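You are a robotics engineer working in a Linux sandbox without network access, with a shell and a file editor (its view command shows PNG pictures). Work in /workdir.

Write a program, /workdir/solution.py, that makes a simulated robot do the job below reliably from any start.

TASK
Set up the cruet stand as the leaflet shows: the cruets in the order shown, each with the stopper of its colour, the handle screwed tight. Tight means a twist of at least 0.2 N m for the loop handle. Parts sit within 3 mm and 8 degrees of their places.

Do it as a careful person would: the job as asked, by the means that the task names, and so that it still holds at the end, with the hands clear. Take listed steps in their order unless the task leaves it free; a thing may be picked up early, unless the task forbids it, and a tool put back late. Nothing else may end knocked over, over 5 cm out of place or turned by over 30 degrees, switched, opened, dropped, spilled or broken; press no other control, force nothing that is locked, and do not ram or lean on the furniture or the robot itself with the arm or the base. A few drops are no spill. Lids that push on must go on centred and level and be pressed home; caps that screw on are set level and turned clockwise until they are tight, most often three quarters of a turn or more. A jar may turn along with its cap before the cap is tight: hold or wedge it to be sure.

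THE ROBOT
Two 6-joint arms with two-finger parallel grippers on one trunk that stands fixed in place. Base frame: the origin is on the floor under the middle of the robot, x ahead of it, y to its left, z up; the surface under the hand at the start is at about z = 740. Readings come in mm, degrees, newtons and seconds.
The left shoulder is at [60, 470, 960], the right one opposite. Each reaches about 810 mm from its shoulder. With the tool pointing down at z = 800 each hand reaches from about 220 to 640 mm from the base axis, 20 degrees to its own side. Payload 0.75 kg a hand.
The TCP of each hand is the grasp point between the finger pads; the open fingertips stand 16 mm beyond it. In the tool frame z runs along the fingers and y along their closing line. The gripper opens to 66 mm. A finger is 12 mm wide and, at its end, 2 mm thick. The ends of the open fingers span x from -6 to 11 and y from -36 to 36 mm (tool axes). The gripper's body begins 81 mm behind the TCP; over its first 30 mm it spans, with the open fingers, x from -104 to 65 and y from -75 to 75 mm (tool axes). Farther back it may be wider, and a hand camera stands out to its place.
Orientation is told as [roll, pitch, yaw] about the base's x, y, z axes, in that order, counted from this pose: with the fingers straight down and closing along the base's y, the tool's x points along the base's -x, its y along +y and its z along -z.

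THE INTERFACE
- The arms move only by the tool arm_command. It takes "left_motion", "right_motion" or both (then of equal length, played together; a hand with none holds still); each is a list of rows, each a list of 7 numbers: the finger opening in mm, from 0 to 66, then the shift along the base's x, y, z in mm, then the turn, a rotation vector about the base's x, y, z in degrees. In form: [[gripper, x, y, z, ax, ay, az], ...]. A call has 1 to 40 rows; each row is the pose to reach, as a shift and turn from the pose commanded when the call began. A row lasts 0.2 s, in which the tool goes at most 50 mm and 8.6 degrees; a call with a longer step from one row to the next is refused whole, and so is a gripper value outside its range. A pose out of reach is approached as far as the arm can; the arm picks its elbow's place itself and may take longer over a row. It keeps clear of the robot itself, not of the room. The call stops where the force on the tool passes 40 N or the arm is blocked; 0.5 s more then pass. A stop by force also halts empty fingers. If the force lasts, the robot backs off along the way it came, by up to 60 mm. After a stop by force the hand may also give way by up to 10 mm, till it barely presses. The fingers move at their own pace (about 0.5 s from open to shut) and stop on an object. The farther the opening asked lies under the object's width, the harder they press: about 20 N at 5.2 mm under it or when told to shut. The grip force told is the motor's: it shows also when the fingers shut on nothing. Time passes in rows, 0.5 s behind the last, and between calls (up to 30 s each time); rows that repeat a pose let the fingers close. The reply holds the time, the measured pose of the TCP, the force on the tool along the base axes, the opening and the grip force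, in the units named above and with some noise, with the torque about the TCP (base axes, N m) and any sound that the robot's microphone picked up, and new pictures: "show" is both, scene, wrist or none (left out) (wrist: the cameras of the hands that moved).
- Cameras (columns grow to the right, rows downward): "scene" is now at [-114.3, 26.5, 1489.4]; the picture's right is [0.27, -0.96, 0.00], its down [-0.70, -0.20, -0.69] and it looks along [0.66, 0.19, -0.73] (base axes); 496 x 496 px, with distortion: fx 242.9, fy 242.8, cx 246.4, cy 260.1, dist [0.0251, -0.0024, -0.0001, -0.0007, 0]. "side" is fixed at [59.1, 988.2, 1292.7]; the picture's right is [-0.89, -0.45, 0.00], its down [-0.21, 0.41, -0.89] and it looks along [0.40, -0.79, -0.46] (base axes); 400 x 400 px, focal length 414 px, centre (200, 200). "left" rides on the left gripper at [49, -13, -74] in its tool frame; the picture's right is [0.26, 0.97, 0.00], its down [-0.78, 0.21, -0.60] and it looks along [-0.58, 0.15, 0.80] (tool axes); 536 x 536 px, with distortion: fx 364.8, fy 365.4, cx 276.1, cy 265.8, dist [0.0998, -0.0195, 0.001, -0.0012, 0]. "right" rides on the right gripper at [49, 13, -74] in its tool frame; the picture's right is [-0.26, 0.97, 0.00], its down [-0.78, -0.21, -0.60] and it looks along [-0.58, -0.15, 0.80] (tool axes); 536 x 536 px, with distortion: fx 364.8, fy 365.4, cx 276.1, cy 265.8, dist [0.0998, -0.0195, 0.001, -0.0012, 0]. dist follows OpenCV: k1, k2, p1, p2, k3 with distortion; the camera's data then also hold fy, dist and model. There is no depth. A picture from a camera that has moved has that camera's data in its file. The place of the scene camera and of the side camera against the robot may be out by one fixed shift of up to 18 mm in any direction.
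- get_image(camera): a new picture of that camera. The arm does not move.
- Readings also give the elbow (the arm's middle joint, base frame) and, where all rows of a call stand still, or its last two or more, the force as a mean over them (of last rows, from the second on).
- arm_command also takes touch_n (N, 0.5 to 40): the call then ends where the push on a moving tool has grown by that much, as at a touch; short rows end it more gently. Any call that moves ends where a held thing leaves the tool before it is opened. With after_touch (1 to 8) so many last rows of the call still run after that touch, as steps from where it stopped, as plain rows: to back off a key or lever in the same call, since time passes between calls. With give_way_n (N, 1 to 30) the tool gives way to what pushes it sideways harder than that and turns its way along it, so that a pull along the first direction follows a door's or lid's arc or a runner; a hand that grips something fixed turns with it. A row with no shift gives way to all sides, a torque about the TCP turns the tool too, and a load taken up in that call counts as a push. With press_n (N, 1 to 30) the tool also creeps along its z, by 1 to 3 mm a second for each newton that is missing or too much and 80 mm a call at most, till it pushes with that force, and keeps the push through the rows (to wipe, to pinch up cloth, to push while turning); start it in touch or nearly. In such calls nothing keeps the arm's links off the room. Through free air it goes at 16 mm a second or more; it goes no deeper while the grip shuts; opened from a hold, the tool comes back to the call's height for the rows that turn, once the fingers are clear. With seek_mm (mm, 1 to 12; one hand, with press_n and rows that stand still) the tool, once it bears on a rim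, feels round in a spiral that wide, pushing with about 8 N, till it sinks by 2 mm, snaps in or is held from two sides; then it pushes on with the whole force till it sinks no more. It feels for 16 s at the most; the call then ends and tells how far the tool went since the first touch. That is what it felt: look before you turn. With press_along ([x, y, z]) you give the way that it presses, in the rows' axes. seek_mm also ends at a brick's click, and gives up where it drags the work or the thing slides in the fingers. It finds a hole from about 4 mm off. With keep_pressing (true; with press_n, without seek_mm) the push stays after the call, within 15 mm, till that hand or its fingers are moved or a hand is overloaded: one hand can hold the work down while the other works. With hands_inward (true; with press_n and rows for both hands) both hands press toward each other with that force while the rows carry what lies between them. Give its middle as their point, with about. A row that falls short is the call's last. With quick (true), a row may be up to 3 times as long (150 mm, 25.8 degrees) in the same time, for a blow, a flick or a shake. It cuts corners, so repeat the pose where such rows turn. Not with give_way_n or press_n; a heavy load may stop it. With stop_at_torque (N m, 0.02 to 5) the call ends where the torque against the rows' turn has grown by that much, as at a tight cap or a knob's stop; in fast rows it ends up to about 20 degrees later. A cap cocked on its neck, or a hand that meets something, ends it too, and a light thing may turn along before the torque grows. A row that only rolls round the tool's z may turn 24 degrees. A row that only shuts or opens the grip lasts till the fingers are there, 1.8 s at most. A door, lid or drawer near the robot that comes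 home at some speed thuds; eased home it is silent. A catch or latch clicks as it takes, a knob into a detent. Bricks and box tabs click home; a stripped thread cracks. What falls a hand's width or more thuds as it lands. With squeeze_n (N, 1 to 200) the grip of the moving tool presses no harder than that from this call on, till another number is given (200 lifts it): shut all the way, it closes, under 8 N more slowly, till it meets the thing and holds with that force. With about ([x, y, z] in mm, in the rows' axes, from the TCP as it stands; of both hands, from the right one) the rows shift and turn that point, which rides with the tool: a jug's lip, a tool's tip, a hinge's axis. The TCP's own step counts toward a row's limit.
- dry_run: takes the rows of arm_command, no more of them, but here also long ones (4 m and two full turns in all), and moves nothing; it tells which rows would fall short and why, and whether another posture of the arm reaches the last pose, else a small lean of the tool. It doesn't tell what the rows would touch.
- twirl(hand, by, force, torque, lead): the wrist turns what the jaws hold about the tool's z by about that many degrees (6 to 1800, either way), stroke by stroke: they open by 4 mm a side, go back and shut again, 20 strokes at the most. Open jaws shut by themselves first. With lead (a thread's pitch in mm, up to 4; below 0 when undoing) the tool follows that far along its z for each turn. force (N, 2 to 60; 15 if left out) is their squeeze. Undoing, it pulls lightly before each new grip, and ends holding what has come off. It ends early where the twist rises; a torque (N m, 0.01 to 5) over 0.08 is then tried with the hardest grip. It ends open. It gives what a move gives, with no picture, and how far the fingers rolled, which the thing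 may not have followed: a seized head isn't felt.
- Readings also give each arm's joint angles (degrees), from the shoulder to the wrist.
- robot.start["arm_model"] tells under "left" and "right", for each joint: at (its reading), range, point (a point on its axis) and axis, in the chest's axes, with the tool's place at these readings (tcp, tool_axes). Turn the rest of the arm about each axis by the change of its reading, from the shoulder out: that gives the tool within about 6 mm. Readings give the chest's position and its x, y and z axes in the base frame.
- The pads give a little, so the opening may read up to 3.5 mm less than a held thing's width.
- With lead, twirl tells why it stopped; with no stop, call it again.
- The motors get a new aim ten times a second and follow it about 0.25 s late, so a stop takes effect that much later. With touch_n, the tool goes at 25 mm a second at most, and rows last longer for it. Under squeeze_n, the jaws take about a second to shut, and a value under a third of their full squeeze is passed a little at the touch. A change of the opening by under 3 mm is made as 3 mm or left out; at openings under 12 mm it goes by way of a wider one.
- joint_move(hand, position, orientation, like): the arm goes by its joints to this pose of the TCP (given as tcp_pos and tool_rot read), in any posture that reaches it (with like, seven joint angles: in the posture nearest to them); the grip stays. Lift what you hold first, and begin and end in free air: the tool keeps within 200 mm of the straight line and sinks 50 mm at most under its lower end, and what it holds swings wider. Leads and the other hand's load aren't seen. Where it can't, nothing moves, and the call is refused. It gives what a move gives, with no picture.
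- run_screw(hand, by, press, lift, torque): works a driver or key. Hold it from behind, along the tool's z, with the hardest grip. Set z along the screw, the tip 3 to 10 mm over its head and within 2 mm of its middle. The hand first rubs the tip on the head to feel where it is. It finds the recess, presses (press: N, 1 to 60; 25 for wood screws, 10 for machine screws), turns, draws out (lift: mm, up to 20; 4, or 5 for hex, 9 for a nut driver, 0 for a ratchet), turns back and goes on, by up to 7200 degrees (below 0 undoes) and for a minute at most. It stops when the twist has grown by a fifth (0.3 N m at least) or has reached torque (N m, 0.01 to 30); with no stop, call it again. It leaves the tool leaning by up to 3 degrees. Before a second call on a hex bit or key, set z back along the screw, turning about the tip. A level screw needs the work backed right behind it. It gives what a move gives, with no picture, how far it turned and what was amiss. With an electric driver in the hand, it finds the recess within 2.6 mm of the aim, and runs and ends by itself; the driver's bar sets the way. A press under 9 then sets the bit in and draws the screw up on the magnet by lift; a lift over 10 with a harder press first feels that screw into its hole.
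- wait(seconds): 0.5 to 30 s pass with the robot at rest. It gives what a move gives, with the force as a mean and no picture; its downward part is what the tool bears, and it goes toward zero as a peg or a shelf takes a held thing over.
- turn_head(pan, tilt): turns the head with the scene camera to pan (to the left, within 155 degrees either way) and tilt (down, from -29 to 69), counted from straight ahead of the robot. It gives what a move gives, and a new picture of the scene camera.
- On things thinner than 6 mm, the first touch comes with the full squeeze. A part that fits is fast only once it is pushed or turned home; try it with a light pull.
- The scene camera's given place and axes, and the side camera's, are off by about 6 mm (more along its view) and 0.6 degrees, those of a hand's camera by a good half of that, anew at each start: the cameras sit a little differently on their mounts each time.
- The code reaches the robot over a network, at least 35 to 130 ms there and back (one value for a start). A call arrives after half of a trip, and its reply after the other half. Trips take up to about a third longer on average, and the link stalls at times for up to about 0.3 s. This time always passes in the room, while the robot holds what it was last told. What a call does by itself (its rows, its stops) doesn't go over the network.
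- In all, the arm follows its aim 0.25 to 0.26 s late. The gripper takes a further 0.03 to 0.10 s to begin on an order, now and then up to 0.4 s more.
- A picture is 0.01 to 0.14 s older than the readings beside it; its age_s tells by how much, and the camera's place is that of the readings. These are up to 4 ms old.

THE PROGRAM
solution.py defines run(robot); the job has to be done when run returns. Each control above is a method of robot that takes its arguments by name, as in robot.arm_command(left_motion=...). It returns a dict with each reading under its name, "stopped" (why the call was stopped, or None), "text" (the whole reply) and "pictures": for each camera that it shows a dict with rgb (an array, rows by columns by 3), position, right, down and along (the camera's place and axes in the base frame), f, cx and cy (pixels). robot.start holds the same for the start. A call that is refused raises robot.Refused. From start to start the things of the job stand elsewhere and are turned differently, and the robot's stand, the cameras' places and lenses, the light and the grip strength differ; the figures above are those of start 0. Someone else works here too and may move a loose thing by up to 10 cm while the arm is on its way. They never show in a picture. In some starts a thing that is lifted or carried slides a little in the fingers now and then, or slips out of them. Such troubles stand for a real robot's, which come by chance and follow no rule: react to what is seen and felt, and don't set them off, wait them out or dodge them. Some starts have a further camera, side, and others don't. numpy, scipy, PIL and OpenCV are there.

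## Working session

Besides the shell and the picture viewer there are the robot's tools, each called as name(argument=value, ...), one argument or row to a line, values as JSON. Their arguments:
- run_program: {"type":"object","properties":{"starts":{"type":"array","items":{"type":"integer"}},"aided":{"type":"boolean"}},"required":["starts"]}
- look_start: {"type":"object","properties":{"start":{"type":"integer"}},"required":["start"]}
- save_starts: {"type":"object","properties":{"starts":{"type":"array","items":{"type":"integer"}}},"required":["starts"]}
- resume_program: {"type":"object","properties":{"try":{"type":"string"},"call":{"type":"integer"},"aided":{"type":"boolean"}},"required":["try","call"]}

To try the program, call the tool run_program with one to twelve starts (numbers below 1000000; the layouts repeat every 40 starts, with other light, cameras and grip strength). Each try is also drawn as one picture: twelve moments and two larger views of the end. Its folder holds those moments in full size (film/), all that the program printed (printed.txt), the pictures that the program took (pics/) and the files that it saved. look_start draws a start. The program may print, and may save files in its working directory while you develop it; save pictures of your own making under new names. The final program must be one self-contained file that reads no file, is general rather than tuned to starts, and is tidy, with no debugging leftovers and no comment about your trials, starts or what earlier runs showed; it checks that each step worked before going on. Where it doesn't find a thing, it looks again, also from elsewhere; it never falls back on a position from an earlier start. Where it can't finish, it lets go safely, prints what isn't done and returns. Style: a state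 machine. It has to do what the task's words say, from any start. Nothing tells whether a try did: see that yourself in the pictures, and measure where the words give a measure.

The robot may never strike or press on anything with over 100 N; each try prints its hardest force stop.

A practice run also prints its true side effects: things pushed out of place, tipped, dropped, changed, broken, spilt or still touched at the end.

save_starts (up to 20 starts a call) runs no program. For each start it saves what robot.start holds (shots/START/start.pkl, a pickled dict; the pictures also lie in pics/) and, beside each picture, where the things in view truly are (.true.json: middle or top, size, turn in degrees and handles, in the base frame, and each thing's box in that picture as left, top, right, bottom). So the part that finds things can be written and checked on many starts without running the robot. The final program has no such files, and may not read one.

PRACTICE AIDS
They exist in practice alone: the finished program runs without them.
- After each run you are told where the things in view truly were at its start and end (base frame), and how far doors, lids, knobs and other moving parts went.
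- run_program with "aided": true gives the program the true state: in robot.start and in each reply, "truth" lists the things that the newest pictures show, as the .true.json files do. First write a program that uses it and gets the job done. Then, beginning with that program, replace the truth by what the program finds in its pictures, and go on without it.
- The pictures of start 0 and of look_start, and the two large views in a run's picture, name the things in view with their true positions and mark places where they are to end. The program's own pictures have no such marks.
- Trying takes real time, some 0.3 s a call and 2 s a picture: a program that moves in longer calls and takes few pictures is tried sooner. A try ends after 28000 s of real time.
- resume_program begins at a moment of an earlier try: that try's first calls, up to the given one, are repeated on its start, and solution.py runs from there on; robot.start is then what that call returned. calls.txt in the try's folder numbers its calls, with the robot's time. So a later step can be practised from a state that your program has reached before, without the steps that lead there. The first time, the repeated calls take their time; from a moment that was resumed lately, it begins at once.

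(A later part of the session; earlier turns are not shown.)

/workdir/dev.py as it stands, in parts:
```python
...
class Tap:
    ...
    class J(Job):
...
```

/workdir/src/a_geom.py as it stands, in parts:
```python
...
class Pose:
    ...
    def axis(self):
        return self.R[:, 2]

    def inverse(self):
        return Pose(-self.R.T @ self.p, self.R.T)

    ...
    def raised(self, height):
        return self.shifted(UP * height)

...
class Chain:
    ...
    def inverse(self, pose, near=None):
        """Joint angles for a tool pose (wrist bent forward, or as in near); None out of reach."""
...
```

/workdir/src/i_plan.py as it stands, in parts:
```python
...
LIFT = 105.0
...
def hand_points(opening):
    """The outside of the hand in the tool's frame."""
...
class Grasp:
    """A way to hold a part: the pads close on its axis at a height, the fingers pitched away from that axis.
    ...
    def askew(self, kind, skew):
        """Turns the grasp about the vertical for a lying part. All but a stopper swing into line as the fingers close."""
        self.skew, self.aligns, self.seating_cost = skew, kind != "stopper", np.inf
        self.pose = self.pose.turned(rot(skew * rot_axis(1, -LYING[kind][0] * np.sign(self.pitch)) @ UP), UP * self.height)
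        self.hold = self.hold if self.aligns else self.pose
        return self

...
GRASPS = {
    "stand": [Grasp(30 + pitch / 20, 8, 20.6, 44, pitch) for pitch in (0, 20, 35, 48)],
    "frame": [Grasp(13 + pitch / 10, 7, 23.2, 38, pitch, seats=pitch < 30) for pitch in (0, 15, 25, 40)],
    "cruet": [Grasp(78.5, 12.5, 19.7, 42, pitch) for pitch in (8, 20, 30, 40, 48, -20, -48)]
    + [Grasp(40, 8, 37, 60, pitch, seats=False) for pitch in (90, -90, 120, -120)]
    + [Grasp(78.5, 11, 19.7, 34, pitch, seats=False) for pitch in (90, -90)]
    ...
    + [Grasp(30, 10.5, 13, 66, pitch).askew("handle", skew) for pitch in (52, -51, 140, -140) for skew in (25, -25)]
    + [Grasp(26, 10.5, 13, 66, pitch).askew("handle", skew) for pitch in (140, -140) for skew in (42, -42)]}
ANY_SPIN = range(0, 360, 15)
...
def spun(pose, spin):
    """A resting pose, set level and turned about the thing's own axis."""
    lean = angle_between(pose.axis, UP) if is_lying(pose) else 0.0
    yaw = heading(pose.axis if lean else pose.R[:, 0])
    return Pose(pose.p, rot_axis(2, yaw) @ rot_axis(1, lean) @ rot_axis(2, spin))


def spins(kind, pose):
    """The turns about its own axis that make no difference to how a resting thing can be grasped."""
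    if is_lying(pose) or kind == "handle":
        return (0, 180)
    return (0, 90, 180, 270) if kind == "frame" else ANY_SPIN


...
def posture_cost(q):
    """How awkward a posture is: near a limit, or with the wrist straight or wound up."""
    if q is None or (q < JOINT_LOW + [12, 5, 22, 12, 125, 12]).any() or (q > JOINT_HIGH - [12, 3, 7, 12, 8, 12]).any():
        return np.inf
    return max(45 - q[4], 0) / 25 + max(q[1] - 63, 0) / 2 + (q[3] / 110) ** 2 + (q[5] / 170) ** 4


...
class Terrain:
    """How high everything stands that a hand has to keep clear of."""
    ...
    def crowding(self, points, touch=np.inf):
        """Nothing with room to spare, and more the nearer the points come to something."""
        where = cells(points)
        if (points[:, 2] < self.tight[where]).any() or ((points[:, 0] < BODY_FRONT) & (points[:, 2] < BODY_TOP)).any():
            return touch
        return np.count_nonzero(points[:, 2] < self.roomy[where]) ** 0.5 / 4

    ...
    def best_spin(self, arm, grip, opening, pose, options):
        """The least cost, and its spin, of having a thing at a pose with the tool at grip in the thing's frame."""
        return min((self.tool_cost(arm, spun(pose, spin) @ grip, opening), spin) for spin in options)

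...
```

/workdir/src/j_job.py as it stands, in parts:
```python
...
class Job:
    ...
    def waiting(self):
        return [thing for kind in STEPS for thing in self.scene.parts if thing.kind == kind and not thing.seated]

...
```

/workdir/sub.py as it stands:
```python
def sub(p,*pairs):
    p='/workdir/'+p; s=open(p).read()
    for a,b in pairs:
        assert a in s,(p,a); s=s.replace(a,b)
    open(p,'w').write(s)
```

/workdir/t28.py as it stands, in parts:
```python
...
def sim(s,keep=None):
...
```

```bash
cd /workdir && cat src/h_scene.py dev.py build.sh t28.py t29.py
```

```text
# ---------------------------------------------------------------- keeping track of the scene

LEAST_SCORE = {"stand": 0.62, "frame": 0.7, "handle": 0.55, "cruet": 1.0, "stopper": 0.85, "block": 0.7}


class Scene(World):
    """Finds the things in pictures and follows them from picture to picture."""

    def __init__(self, arms, things):
        super().__init__(arms, things)
        self.table_colour, self.order, self.wall = {}, None, 800.0
        self.parts = [thing for thing in things if thing.kind != "block"]
        self.leaflets = self.clutter = self.on_table = None
        self.margin, self.lost, self.dice = 4.0, False, np.random.default_rng(0)

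    def note(self, *words):
        pass

    def tints(self, shot):
        """The picture's colours against those of the table."""
        if shot.tints is None:
            shot.tints = log_colours(shot) - self.table_colour[shot.arm]
        return shot.tints

    def coloured(self, shot, thing, pose):
        """The share of a thing's outline that is filled with its colour."""
        cover = shot.silhouette([(thing.shape, pose)])
        if thing.kind == "cruet":
            cover &= ~shot.silhouette(self.blockers(shot, thing)[:1])
        return colour_mask(shot, self.tints(shot), thing.colour)[cover].sum() / max(cover.sum(), 1)

    def follow(self, shot, thing):
        """Sights a thing where it is thought to be. True if it is there, False if not, None if it can't be told."""
        if shot.contour(thing.shape, thing.pose, self.blockers(shot, thing))[3] < 0.3:
            return None
        sighting = self.sight(shot, thing)
        there = sighting.match > 0.2 and (not thing.colour or self.coloured(shot, thing, sighting.pose) > 0.3)
        thing.last = (sighting.match, sighting.share, there, pose_change(thing.pose, sighting.pose, thing.shape))
        if there and self.learn(shot, thing, sighting):
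            return True
        return False if sighting.share > (0.7 if sighting.match > 0.12 else 0.5) else None

    def follow_held(self, shot):
        """Sees how the held thing sits in the fingers, for it may slide and turn there. False if that can't be made out."""
        thing, tool = shot.arm.held, shot.tool
        expected, blockers = tool @ thing.grip, self.blockers(shot, thing)
        pads, (x, y, z) = tool([0, 0, 9]), tool.R.T
        ways = np.array([np.r_[2 * x, 0, 0, 0], np.r_[2 * z, 0, 0, 0], np.r_[0, 0, 0, 3 * expected.axis],
                         3 * np.r_[np.radians(np.cross(y, expected(thing.shape.middle) - pads)), y]])
        doubt = ways.T @ ways + spread(0.5, 1.0)

        def worth(sighting):
            moved = sighting.pose @ expected.inverse()
            return sighting.match - 0.006 * norm(moved(pads) - pads) - 0.003 * abs(rotvec(moved.R) @ y)

        best = other = shot.fit(thing.shape, expected, doubt, blockers)
        if best.match < 0.52 and best.share > 0.3:
            for count, scatter in ((110, (2.2, 2.2, 1.2, 3.5)), (40, (1.2, 1.2, 1, 1.5)), (20, (0.7, 0.7, 0.7, 0.7))):
                changes = self.dice.normal(0, scatter, (count, 4)) @ ways
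                guesses = [changed_pose(other.pose, change, thing.shape) for change in changes]
                other = max([other] + [shot.fit(thing.shape, guess, doubt, blockers) for guess in guesses], key=worth)
            best = other if worth(other) > worth(best) + 0.05 else best
        self.note("held", thing, best.match, best.share, pose_change(expected, best.pose, thing.shape))
        made_out = best.match > (0.2 if norm(pose_change(expected, best.pose, thing.shape)) < 6 else 0.28)
        if made_out:
            thing.grip = tool.inverse() @ best.pose
        return made_out or best.share < 0.3

    def likeliest(self, shot, thing, poses):
        blockers = self.blockers(shot, thing)
        return max(poses, key=lambda pose: shot.fit(thing.shape, pose, spread(1.5, 1.5), blockers,
                                                    shot.slide(thing.shape, pose, 4, blockers)).match)

    def candidates(self, shot, thing):
        blockers = self.blockers(shot, thing)
        if thing.colour:
            rough = find_coloured(shot, thing.kind, colour_mask(shot, self.tints(shot), thing.colour), blockers, self.wall)
        else:
            rough = find_by_edges(shot, thing.kind, blockers, self.wall)
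        for score, pose in rough:
            sighting = shot.fit(SHAPES[thing.kind], pose, spread([10, 10, 6], [2, 2, 10]), blockers)
            score = (score + sighting.match) * min(1, 0.5 + 0.6 * sighting.share) - 0.06 * bool(thing.colour and is_lying(pose))
            score -= 0.15 * sum(norm(pose(thing.shape.middle) - place) < 25 for place in thing.false_places)
            yield score, pose, sighting, shot

    def best_candidate(self, thing, shots):
        found = [candidate for shot in shots for candidate in self.candidates(shot, thing)]
        return max((each for each in found if each[0] > LEAST_SCORE[thing.kind]), key=lambda each: each[0], default=None)

    def rest(self, thing, pose, shift, turn):
        lean = 2.5 if is_lying(pose) else 0.3
        self.put(thing, pose, spread([shift, shift, lean], [lean, lean, turn]))

    def find(self, thing, shots):
        """Looks for a thing all over these pictures."""
        for shot in shots:
            shot.locate()
        found = self.best_candidate(thing, shots)
        self.note("find", thing, found and (found[0], found[1].p, is_lying(found[1])))
        if found:
            _, pose, sighting, first = found
            thing.shape, thing.seated = SHAPES[thing.kind], False
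            self.rest(thing, pose, 30, 20)
            self.enter(first)
            self.learn(first, thing, sighting)
            for shot in shots:
                if shot is not first:
                    self.enter(shot)
                    self.follow(shot, thing)
        return bool(found)

    def check_stance(self, shot, thing):
        """From close by it is plain whether a cruet or stopper stands or lies."""
        found = self.best_candidate(thing, [shot])
        if found and found[2].share > 0.7 and angle_between(found[1].axis, thing.pose.axis) > 35:
            if found[2].match > self.sight(shot, thing).match + 0.03:
                self.find(thing, [shot])

    def observe(self, shot):
        """Brings all that the picture shows up to date. A loose thing that is plainly gone from its place is lost."""
        self.enter(shot)
        shot.verdicts = {shot.arm.held: self.follow_held(shot)} if shot.arm.held else {}
        near = [thing for thing in self.things if thing.pose and norm(thing.middle - shot.pose.p) < 380]
        near.sort(key=lambda thing: norm(thing.middle - shot.pose.p) - thing.shape.area ** 0.5)
        shot.verdicts.update({thing: self.follow(shot, thing) for thing in near})
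        for thing in near:
            if shot.verdicts[thing] is not False or norm(thing.middle - shot.pose.p) > 300:
                continue
            self.note("missed", thing, thing.last)
            self.loosen(self.assembly() if thing in self.assembly() else [thing], 5, 5)
            shot.verdicts[thing] = self.follow(shot, thing)
            if shot.verdicts[thing] is False and not thing.seated and not self.find(thing, [shot]):
                self.note("lost", thing, thing.last)
                thing.false_places.append(thing.middle)
                thing.pose, self.lost = None, True

    def assembly(self):
        return [thing for thing in sorted(self.things, key=lambda thing: thing.kind != "stand")
                if thing.pose and (thing.seated or thing.kind == "stand")]

    def post_yaw(self, shot, stand):
        """How the stand's square post is turned, within a quarter turn."""
        post, blockers = Shape([POST], 52), self.blockers(shot)
        sightings = [shot.fit(post, Pose(stand.pose.p, rot_axis(2, yaw)), spread(0.4, [0.2, 0.2, 5]), blockers, lengths=(3, 2))
                     for yaw in range(0, 90, 10)]
        return heading(max(sightings, key=lambda sighting: sighting.match).pose.R[:, 0])

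    def give_post(self, stand, yaw):
        index = self.block[stand][5]
        self.covariance[index], self.covariance[:, index] = 0, 0
        self.covariance[index, index] = 3.0 ** 2
        stand.shape, stand.pose = make_stand(POST), stand.pose.turned(rot_axis(2, yaw - heading(stand.pose.R[:, 0])))

    def read_leaflet(self, shots):
        """The cruets' colours clockwise from the far left, and the line where the leaflets stand."""
        orders, places = [], []
        for shot in shots:
            shot.locate()
            open_view = ~shot.silhouette(self.blockers(shot))
            dots = find_plan_view({colour: colour_mask(shot, self.tints(shot), colour) & open_view for colour in TINTS})
            if dots:
                points = shot.on_level(list(dots.values()), TABLE + PLAN_VIEW_HEIGHT)
                first = np.argmax(points[:, 0] + points[:, 1])
                orders.append(tuple(dots)[first:] + tuple(dots)[:first])
                places.append(points.mean(0))
        if orders:
            x, y, _ = np.median(places, axis=0)
            self.order, self.wall = max(orders, key=orders.count), x - PLAN_VIEW_SETBACK
            depth = np.where(MAP[..., 1] > y - 70, 150, 36)  # this leaflet leans back; its neighbours may lean forward
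            self.leaflets = LEAFLET_HEIGHT * np.clip((MAP[..., 0] - self.wall) / depth, 0, 1)

    def map_table(self, shots):
        """Where the table is bare, and how high other things stand on it: all that no picture sees through."""
        levels = np.arange(3, 66, 6)
        voxels = np.stack([table_grid(CELL, height=level) for level in levels])
        through, against = np.zeros(voxels.shape[:3], bool), []
        for shot in shots:
            shot.locate()
            tints = cv2.GaussianBlur(self.tints(shot), (0, 0), 2)
            tinge = ndimage.grey_closing(np.hypot(tints[..., 0], tints[..., 1]) + (tints[..., 2] < -1.2), 9)
            known = cv2.dilate(np.uint8(shot.silhouette(self.blockers(shot))), np.ones((11, 11), np.uint8))
            pixels = shot.project(voxels)
            x, y = np.moveaxis(np.clip(pixels, 0, shot.size - 1).astype(int), -1, 0)
            telling = shot.inside(pixels) & (known[y, x] == 0)
            through |= telling & (tinge[y, x] < 0.05)
            against.append(telling & (tinge[y, x] > 0.16))
        footprints = sum(relief(thing.shape, thing.pose) for thing in self.things if thing.pose) > 0
        labels, _ = ndimage.label(ndimage.binary_opening((through[0] | footprints) & (MAP[..., 0] < self.wall), iterations=3))
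        outline = cv2.convexHull(cv2.findNonZero(np.uint8(labels == np.bincount(labels[labels > 0]).argmax())))
        self.on_table = cv2.fillConvexPoly(np.zeros(labels.shape, np.uint8), outline, 1) > 0
        inland = ndimage.binary_erosion(self.on_table, iterations=2)
        for shot, tinged in zip(shots, against):  # the floor beyond the table's edge is no obstacle
            behind = shot.pose.p + (voxels - shot.pose.p) * (shot.pose.p[2] - TABLE) / (shot.pose.p[2] - voxels[..., 2:])
            tinged &= inland[cells(behind)] | (behind[..., 0] > self.wall - 20)
        solid = np.any(against, axis=0) & ~through & inland
        self.clutter = ndimage.grey_opening(np.cumprod(solid, axis=0).sum(0) * 6.0, 3)


import pickle, time, traceback
np.set_printoptions(suppress=True,precision=1,linewidth=200)
TN={'stand':'cruet stand','frame':'ring frame','handle':'loop handle','block':'drilled stopper block'}
def fmt(x):
    if isinstance(x,Thing): return x.name
    if isinstance(x,(float,np.floating)): return '%.2f'%x
    if isinstance(x,tuple): return '('+' '.join(map(fmt,x))+')'
    return str(x)[:70]
class Tap:
    def __init__(s,robot): s.robot=robot; s.start=robot.start; s.Refused=robot.Refused; s.n=0; s.pics=0; s.clock=0; s.calls=[]; s.truth={t['name']:t for t in robot.start.get('truth',[])}
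    def __getattr__(s,n):
        def f(**k):
            r=getattr(s.robot,n)(**k); s.n+=1; s.pics+=len(r.get('pictures') or {}); s.clock=r['clock']
            s.truth.update({t['name']:t for t in r.get('truth',[])})
            s.calls.append((n,k,{a:b for a,b in r.items() if a not in('pictures',)}))
            return r
        return f
def run(robot):
    tap=Tap(robot); out=open('trace.txt','w'); views=[]; t0=time.time()
    def say(*a): print('%d/%d'%(tap.n,tap.pics),*map(fmt,a),file=out,flush=True)
    def tr(t):
        x=tap.truth.get(TN.get(t.kind,t.name)); return x and 'T%s y%s t%s z%s'%([int(v) for v in x['centre'][:2]],int(x['yaw']),x['tilt'],int(x['foot_top_z'][0]))
    class J(Job):
        def step(s,state):
            m=s.move; s.name=state.__name__
            if s.name=='approach': say('== MOVE',m.thing,m.arm.side,m.grasp.pitch,m.spin,'cost',m.cost,'from',m.thing.middle,'lying' if is_lying(m.thing.pose) else '','to',m.destination and m.destination.p,m.destination and is_lying(m.destination),tr(m.thing))
            elif s.name!='choose': say('--',s.name,tr(m.thing) if m else '')
            try: return state()
            except Setback as e: say('!! SETBACK',e); raise
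            except Exception: say('!! CRASH'); print(traceback.format_exc(),file=out); raise
            finally:
                if s.name in('insert','set_down','slide','tighten'): say('   after',tr(m.thing),m.thing.pose and m.thing.middle,m.thing.seated,'stand',tr(s.stand),s.stand.pose and (s.stand.pose.p,heading(s.stand.pose.R[:,0])))
    job=J(tap); job.scene.note=lambda *a:say('  ',*a); say('mounts',*[(a.mount.p,a.mount_match) for a in job.arms])
    take=Arm.take_picture
    def take_picture(arm):
        shot=take(arm); shot.index=tap.n; shot.cam={k:v for k,v in arm.reply['pictures'][arm.side].items() if k!='rgb'}; return shot
    Arm.take_picture=take_picture
    obs=job.scene.observe
    def observe(shot):
        obs(shot); P=lambda p:(p.p,p.R); h=shot.arm.held
        views.append(dict(n=shot.index,tag=job.name,side=shot.arm.side,pic=shot.cam,q=shot.reading,mount=P(shot.arm.mount),table=job.scene.table_colour[shot.arm],cam=P(shot.pose),tool=P(shot.tool),w=shot.width,held=h and h.name,truth=dict(tap.truth),
            poses={t.name:P(t.pose or shot.tool@t.grip) for t in job.scene.things if t.pose or t is h}))
    job.scene.observe=observe
    try: job.run()
    except Exception: traceback.print_exc(); say(traceback.format_exc()[-300:])
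    finally:
        sc=job.scene; pickle.dump(dict(views=views,calls=tap.calls,maps=(sc.clutter,sc.on_table,sc.leaflets,sc.wall)),open('log.pkl','wb'))
        print('calls',tap.n,'pics',tap.pics,'clock',round(tap.clock),'real',round(time.time()-t0),'moves',job.moves,'surveys',job.surveys)
#!/bin/bash
# build.sh [extra files...] : concatenates src/*.py (+ extras) into solution.py
cd /workdir; cat src/[a-z]_*.py "$@" > solution.py
from t22 import *
def q3(m,pose,spin): 
    q=m.arm.chain.inverse(spun(pose,spin)@m.grasp.pose); return '%d'%q[2]
def sim(s,keep=None):
    W,miss=truth_scene(s); J=object.__new__(Job); by={t.name:t for t in W.things}; t0=time.time()
    for a in W.arms: a.read=None
    init=Job.__init__
    class A: pass
    J.arms=W.arms; J.scene=W; J.stand,J.frame,J.handle,J.block=(by[k] for k in('stand','frame','handle','block'))
    J.cruets={c:by[c+' cruet'] for c in TINTS}; J.stoppers={c:by[c+' stopper'] for c in TINTS}
    J.first_ring=45.; J.unchecked=[J.handle,*J.stoppers.values()]; J.tight=False; J.setbacks=J.surveys=J.moves=0; J.use=lambda a:None; o=[]; J.move=None; J.slides=0; W.lost=False
    if keep is not None: keep.append(J)
    while J.waiting():
        try: st=J.choose().__name__
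        except Setback as e: st=str(e)
        if st=='study_post': J.stand.shape=make_stand(POST); continue
        if st!='approach': o.append('STUCK '+st); break
        m=J.move; t=m.thing; pick=q3(m,t.pose,m.spin); d=m.destination or J.seat(t); place=''
        if t is not J.stand:
            c,sp=Terrain(W,[t]).best_spin(m.arm,m.grasp.pose,m.grasp.opening,d,spins(t.kind,d) if m.destination else seat_spins(t.kind) if t is not J.handle else ANY_SPIN); place=q3(m,d,sp)
        else: place='%dmm'%norm(d.p-t.pose.p)
        o.append('%s%s%s%d%s%s/%s'%((t.colour or '')[:1],t.kind[:3 if t is J.stand else 1].upper(),m.arm.side[0],m.grasp.pitch,':' if m.destination is None else '~' if is_lying(m.destination) else '^',pick,place))
        t.pose=d; t.seated=m.destination is None
    return s,' '.join(o),'%.0fs'%(time.time()-t0)
if __name__=='__main__':
    from multiprocessing import Pool
    for r in Pool(2).imap(sim,eval(sys.argv[1])): print(*r)
from t28 import *
import sys
ims=[]
for s in eval(sys.argv[1]):
    k=[]; sim(s,k); J=k[0]; W=J.scene; H=Terrain(W).heights
    im=cv2.applyColorMap(np.uint8(np.clip(H*1.9,0,255)),cv2.COLORMAP_TURBO); im[~W.on_table&(H==0)]=0
    ims.append(cv2.resize(im[:135,20:290][::-1,::-1],None,fx=2,fy=2,interpolation=0)); t=J.waiting()[0]; T=Terrain(W,[t])
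    print(s,W.wall,t.name,t.middle.round(),is_lying(t.pose) and round(heading(t.pose.axis)),'stand',J.stand.pose.p.round())
    print('  ',[(a.side[0],g.pitch,round(c,1)) for a in J.arms for g in GRASPS[t.kind] for c,_ in [T.best_spin(a,g.pose,g.opening,t.pose,spins(t.kind,t.pose))] if c<1e9])
    print('  seat',[(a.side[0],g.pitch,round(c,1)) for a in J.arms for g in GRASPS[t.kind] for c,_ in [T.best_spin(a,g.pose,g.opening,J.seat(t),ANY_SPIN)] if c<1e9 and g.seating_cost<9], len(T.spots(45)))
mont(ims,'v/a.png',2,None,eval(sys.argv[1]))
```

```bash
cd /workdir && time python3 t28.py "[7]" && python3 t29.py "[7]"
```

```text
7 STAl0^52/60mm Fl15:112/90 pCl8:97/97 yCr40^54/70 yCl8:90/68 gCl48:42/93 bCr20^87/60 bCl8:90/81 ySl15:94/76 bSl28:58/90 pSl28:52/102 gSr-36^87/67 gSl15:91/91 STUCK survey 8s
No way to go on was found; looking again.
7 676 handle [604.  34. 749.] -79 stand [502. 225. 740.]
   []
  seat [('l', 0, np.float64(0.7))] 12
real	0m8.376s
user	0m8.379s
sys	0m0.094s
```

View /workdir/v/a.png

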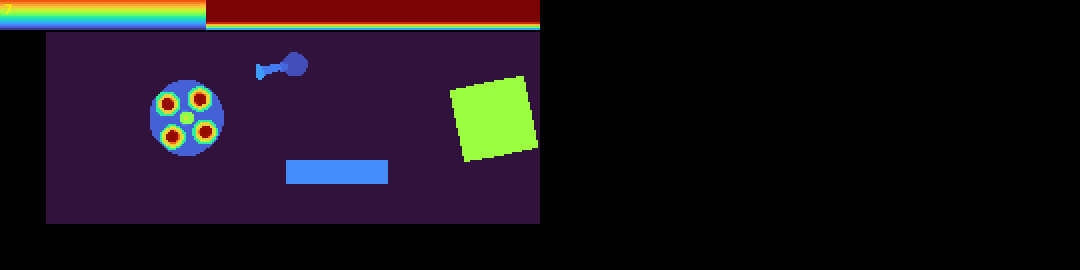

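```bash
cd /workdir && cat t22.py | head -50; cat > t41.py <<'E'
from t28 import *
k=[]; sim(int(sys.argv[1]),k); J=k[0]; W=J.scene; t=J.waiting()[0]
for mg in (4,0):
  W.margin=mg; T=Terrain(W,[t])
  for a in J.arms:
    for g in GRASPS[t.kind]:
        for sp in spins(t.kind,t.pose):
            tool=spun(t.pose,sp)@g.pose; q=a.chain.inverse(tool)
            if q is None or tool.axis[2]>0: continue
            qh=a.chain.inverse(tool.raised(LIFT))
            print(mg,a.side[0],g.pitch,g.skew,sp,q.round(),'post',round(posture_cost(q),1),'crowd',round(T.crowding(tool(hand_points(g.opening))),1),'high',None if qh is None else (qh.round(),round(posture_cost(qh),1)))
E
python3 t41.py 7
```

```text
from sv import *
import time
def box(t,h,grow=3):
    c=np.array([[x*(t['size'][0]/2+grow),y*(t['size'][1]/2+grow),z] for x in(-1,1) for y in(-1,1) for z in(0,h)]); return relief(Shape([Convex(c)],0),Pose([*t['centre'][:2],TABLE],rot_axis(2,t['yaw'])))
def truth_scene(s):
    T=things(s); A=[]
    for side in('left','right'):
        a=object.__new__(Arm); a.side=side; a.chain=Chain(side); a.held=None; A.append(a)
    th=[Thing('cruet',c) for c in TINTS]+[Thing('stand'),Thing('frame')]+[Thing('stopper',c) for c in TINTS]+[Thing('handle'),Thing('block')]
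    W=Scene(A,th); miss=[]
    for t in th:
        x=T.get(TN.get(t.kind,t.name))
        if x is None: miss.append(t.name); continue
        ly=x['tilt']>45; t.pose=resting(t.kind,np.array(x['centre']),x['yaw']+(90 if t.kind=='stopper' else -90)*ly,ly)
    L=[x for k,x in T.items() if 'leaflet' in k]; W.wall=min(x['centre'][0] for x in L)-98 if L else {1:726,7:676,26:668,32:676,31:676,33:676,34:676}.get(s,626)
    cy=T['cruet leaflet']['centre'][1] if 'cruet leaflet' in T else T['candelabra leaflet']['centre'][1]+428 if 'candelabra leaflet' in T else 379; W.leaflets=LEAFLET_HEIGHT*np.clip((MAP[...,0]-W.wall)/np.where(MAP[...,1]>cy-195,150,36),0,1)
    W.clutter=np.max([box(x,40 if 'block' in k else 66,3 if 'block' in k else -8) for k,x in T.items() if 'tree' in k and 'leaflet' not in k]+[0*MAP[...,0]],0)
    W.on_table=(MAP[...,0]>max(W.wall-385,235))&(MAP[...,0]<W.wall)&(MAP[...,1]<max(t.pose.p[1] for t in th if t.pose)+90)
    W.order=tuple(TINTS); return W,miss
if __name__=='__main__':
  for s in range(40):
    W,miss=truth_scene(s); st=W.things[4]
    print(s,miss,W.wall,st.pose and st.pose.p[:2],[round(norm((st.pose.p-a.chain.shoulder)[:2])) for a in W.arms],round(min(t.middle[0] for t in W.things if t.pose)),end=' || ' if s%2==0 else '\n')
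No way to go on was found; looking again.
4 l -138 0 180 [ 29.  72.  35.  41.  51. 109.] post inf crowd inf high (array([ 29.,  62.,  36.,  37.,  58., 117.]), np.float64(0.3))
4 l 140 25 0 [ 33.  60.  62.  41.  22. -54.] post 1.1 crowd inf high (array([ 33.,  49.,  62.,  29.,  31., -40.]), np.float64(0.6))
4 l -140 25 180 [ 33.  59.  63.  44.  21. 123.] post 1.4 crowd inf high (array([ 33.,  48.,  64.,  30.,  29., 138.]), np.float64(1.1))
4 l 140 42 0 [38. 58. 66. -2. 13.  2.] post inf crowd inf high (array([38., 46., 66., -1., 24.,  1.]), np.float64(0.9))
4 l -140 42 180 [  38.   57.   68.   -2.   11. -178.] post inf crowd inf high (array([  38.,   46.,   68.,   -1.,   22., -179.]), inf)
0 l -138 0 180 [ 29.  72.  35.  41.  51. 109.] post inf crowd inf high (array([ 29.,  62.,  36.,  37.,  58., 117.]), np.float64(0.3))
0 l 140 25 0 [ 33.  60.  62.  41.  22. -54.] post 1.1 crowd inf high (array([ 33.,  49.,  62.,  29.,  31., -40.]), np.float64(0.6))
0 l -140 25 180 [ 33.  59.  63.  44.  21. 123.] post 1.4 crowd inf high (array([ 33.,  48.,  64.,  30.,  29., 138.]), np.float64(1.1))
0 l 140 42 0 [38. 58. 66. -2. 13.  2.] post inf crowd 1.3 high (array([38., 46., 66., -1., 24.,  1.]), np.float64(0.9))
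0 l -140 42 180 [  38.   57.   68.   -2.   11. -178.] post inf crowd inf high (array([  38.,   46.,   68.,   -1.,   22., -179.]), inf)
```

```bash
cd /workdir && cat > t42.py <<'E'
from t28 import *
k=[]; sim(int(sys.argv[1]),k); J=k[0]; W=J.scene; t=J.waiting()[0]
W.margin=4; T=Terrain(W,[t]); T0=Terrain(W,W.parts)
for a in J.arms:
  for hgt in (26,42):
    print(a.side,hgt)
    for pitch in list(range(110,150,5))+list(range(-110,-150,-5)):
        row=[]
        for skew in range(-10,65,5):
            g=Grasp(hgt,10.5,13,66,pitch).askew('handle',skew)
            c=T.best_spin(a,g.pose,g.opening,t.pose,spins(t.kind,t.pose))[0]; c0=T0.best_spin(a,g.pose,g.opening,t.pose,spins(t.kind,t.pose))[0]
            row.append('%4.1f'%c if c<1e9 else '(%2.0f)'%c0 if c0<1e9 else '   .')
        print(pitch,*row)
  break
E
python3 t42.py 7
```

```text
No way to go on was found; looking again.
left 26
110    .    .    .    .    .    .    .    .    .    .    .    .    .    .    .
115    .    .    .    .    .    .    .    .    .    .    .    .    .    .    .
120    .    .    .    .    .    .    .    .    .    .    .    .    .    .    .
125    .    .    .    .    .    .    .  6.3  5.2  4.3  3.4  3.5  3.9  4.6  6.1
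130    .    .    .    .    . ( 4) ( 2) ( 2) ( 2)  2.6  1.8  1.6  1.6  1.7  1.8
135    .    .    . ( 5) ( 3) ( 2) ( 2) ( 2) ( 2)  3.0  2.6  2.4  2.4  2.2  1.9
140    .    .    . ( 3) ( 2) ( 2) ( 2) ( 2)    .    .    .    .    .    .  2.4
145    .    .    . ( 3) ( 2) ( 2) ( 2)    .    .    .    .    .    .    .    .
-110    .    .    .    .    .    .    .    .    .    .    .    .    .    .    .
-115    .    .    .    .    .    .    .    .    .    .    .    .    .    .    .
-120    .    .    .    .    .    .    .    .    .    .    .    .    .    .    .
-125    .    .    .    .    .    . ( 5) ( 4)    .    .    .    .    .  4.5  4.6
-130    .    .    .    . ( 5) ( 3) ( 2) ( 2) ( 3)    .    .    .    .  3.5  2.3
-135    .    .    . ( 4) ( 3) ( 2) ( 2) ( 2) ( 3)    .    .    . ( 3)  3.8  2.6
-140    .    .    . ( 3) ( 2) ( 2) ( 2) ( 2)    .    .    .    .    .    .  3.0
-145    .    .    .    .    .    .    .    .    .    .    .    .    .    .    .
left 42
110    .    .    .    .    .    .    .    .    .    .    .    .    .    .    .
115    .    .    .    .    .    .    .    .    .    .    .    .    .    .    .
120    .    .    .    .    .    .    .    .    .    .    .    .    .    .    .
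125    .    .    .    .    .    .    .    .    .    .    .    .    .    .    .
130    .    .    .    .    .    .    .  5.4  4.1  3.4  3.2  3.3  3.7  4.5    .
135    .    .    .    .    .  5.2 ( 3) ( 2)  2.8  2.4  1.9  2.2  2.2  2.0  2.7
140    .    .    .    . ( 4) ( 3) ( 2) ( 2)    .    .    .    .    .  2.0  2.0
145    .    .    .    . ( 3) ( 2) ( 2)    .    .    .    .    .    .    .  2.2
-110    .    .    .    .    .    .    .    .    .    .    .    .    .    .    .
-115    .    .    .    .    .    .    .    .    .    .    .    .    .    .    .
-120    .    .    .    .    .    .    .    .    .    .    .    .    .    .    .
-125    .    .    .    .    .    .    .    .    .    .    .    .    .    .    .
-130    .    .    .    .    .    . ( 5) ( 4) ( 4)    .    .    .    .  4.1  4.9
-135    .    .    .    .    . ( 4) ( 3) ( 3) ( 3)    .    .    .  3.8  2.7  2.7
-140    .    .    .    . ( 4) ( 3) ( 2) ( 3)    .    .    .    .    .  2.6  2.4
-145    .    .    .    .    .    .    .    .    .    .    .    .    .    .    .
```

```bash
cd /workdir && python3 - <<'E'
from sub import sub
sub('src/i_plan.py',('for pitch in (140, -140) for skew in (42, -42)]}','for pitch in (130, -130, 140) for skew in (42, -42)]}'))
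E
./build.sh dev.py; python3 t28.py "[7]"; ls runs | tail -30; cat tr.sh fin.py
```

```text
7 STAl0^52/60mm Fl15:112/90 pCl8:97/97 yCr40^54/70 yCl8:90/68 gCl48:42/93 bCr20^87/60 bCl8:90/81 ySl15:94/76 bSl28:58/90 pSl28:52/102 gSr-36^87/67 gSl15:91/91 Hl130~53/132 Hl52^114/91 Hl0:99/72 7s
020_start1
020_start11
020_start15
020_start20
020_start26
020_start3
020_start32
020_start36
020_start4
020_start5
020_start6
020_start7
021_start0
022_start1
022_start4
022_start5
022_start6
023_start5
024_start5
025_start5
026_start5
027_start1
027_start32
027_start4
027_start5
027_start6
027_start7
028_start6
029_start7
030_start32
#!/bin/bash
# tr.sh RUN from to : trace lines between two call numbers
awk -F'[/ ]' -v a=${2:-0} -v b=${3:-99999} '$1>=a && $1<=b' runs/$1/trace.txt | cut -c1-${W:-190}
from vw import *
# final truth of the parts against their places
def final(run):
    G=pickle.load(open('/workdir/runs/%s/log.pkl'%run,'rb')); T=G['views'][-1]['truth']
    if not T: return print(run,'no truth')
    s=T['cruet stand']; f=T['ring frame']; c=np.array(s['centre'][:2]); rings=[c+(rot_axis(2,f['yaw'])@r)[:2] for r in RINGS]; o=[]
    for k in TINTS:
        a,b=T[k+' cruet'],T[k+' stopper']; d=[norm(r-a['centre'][:2]) for r in rings]
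        o.append('%s r%d %.1f t%d z%d | %.1f t%d z%d'%(k[0],np.argmin(d),min(d),a['tilt'],a['foot_top_z'][0],norm(np.subtract(b['centre'],a['centre'])[:2]),b['tilt'],b['foot_top_z'][0]))
    h=T['loop handle']
    print(run,'frame z%d t%d'%(f['foot_top_z'][0],f['tilt']),' ; '.join(o),'; handle %.1f t%d z%d'%(norm(c-h['centre'][:2]),h['tilt'],h['foot_top_z'][0]))
for run in sys.argv[1:]: final(run)
```

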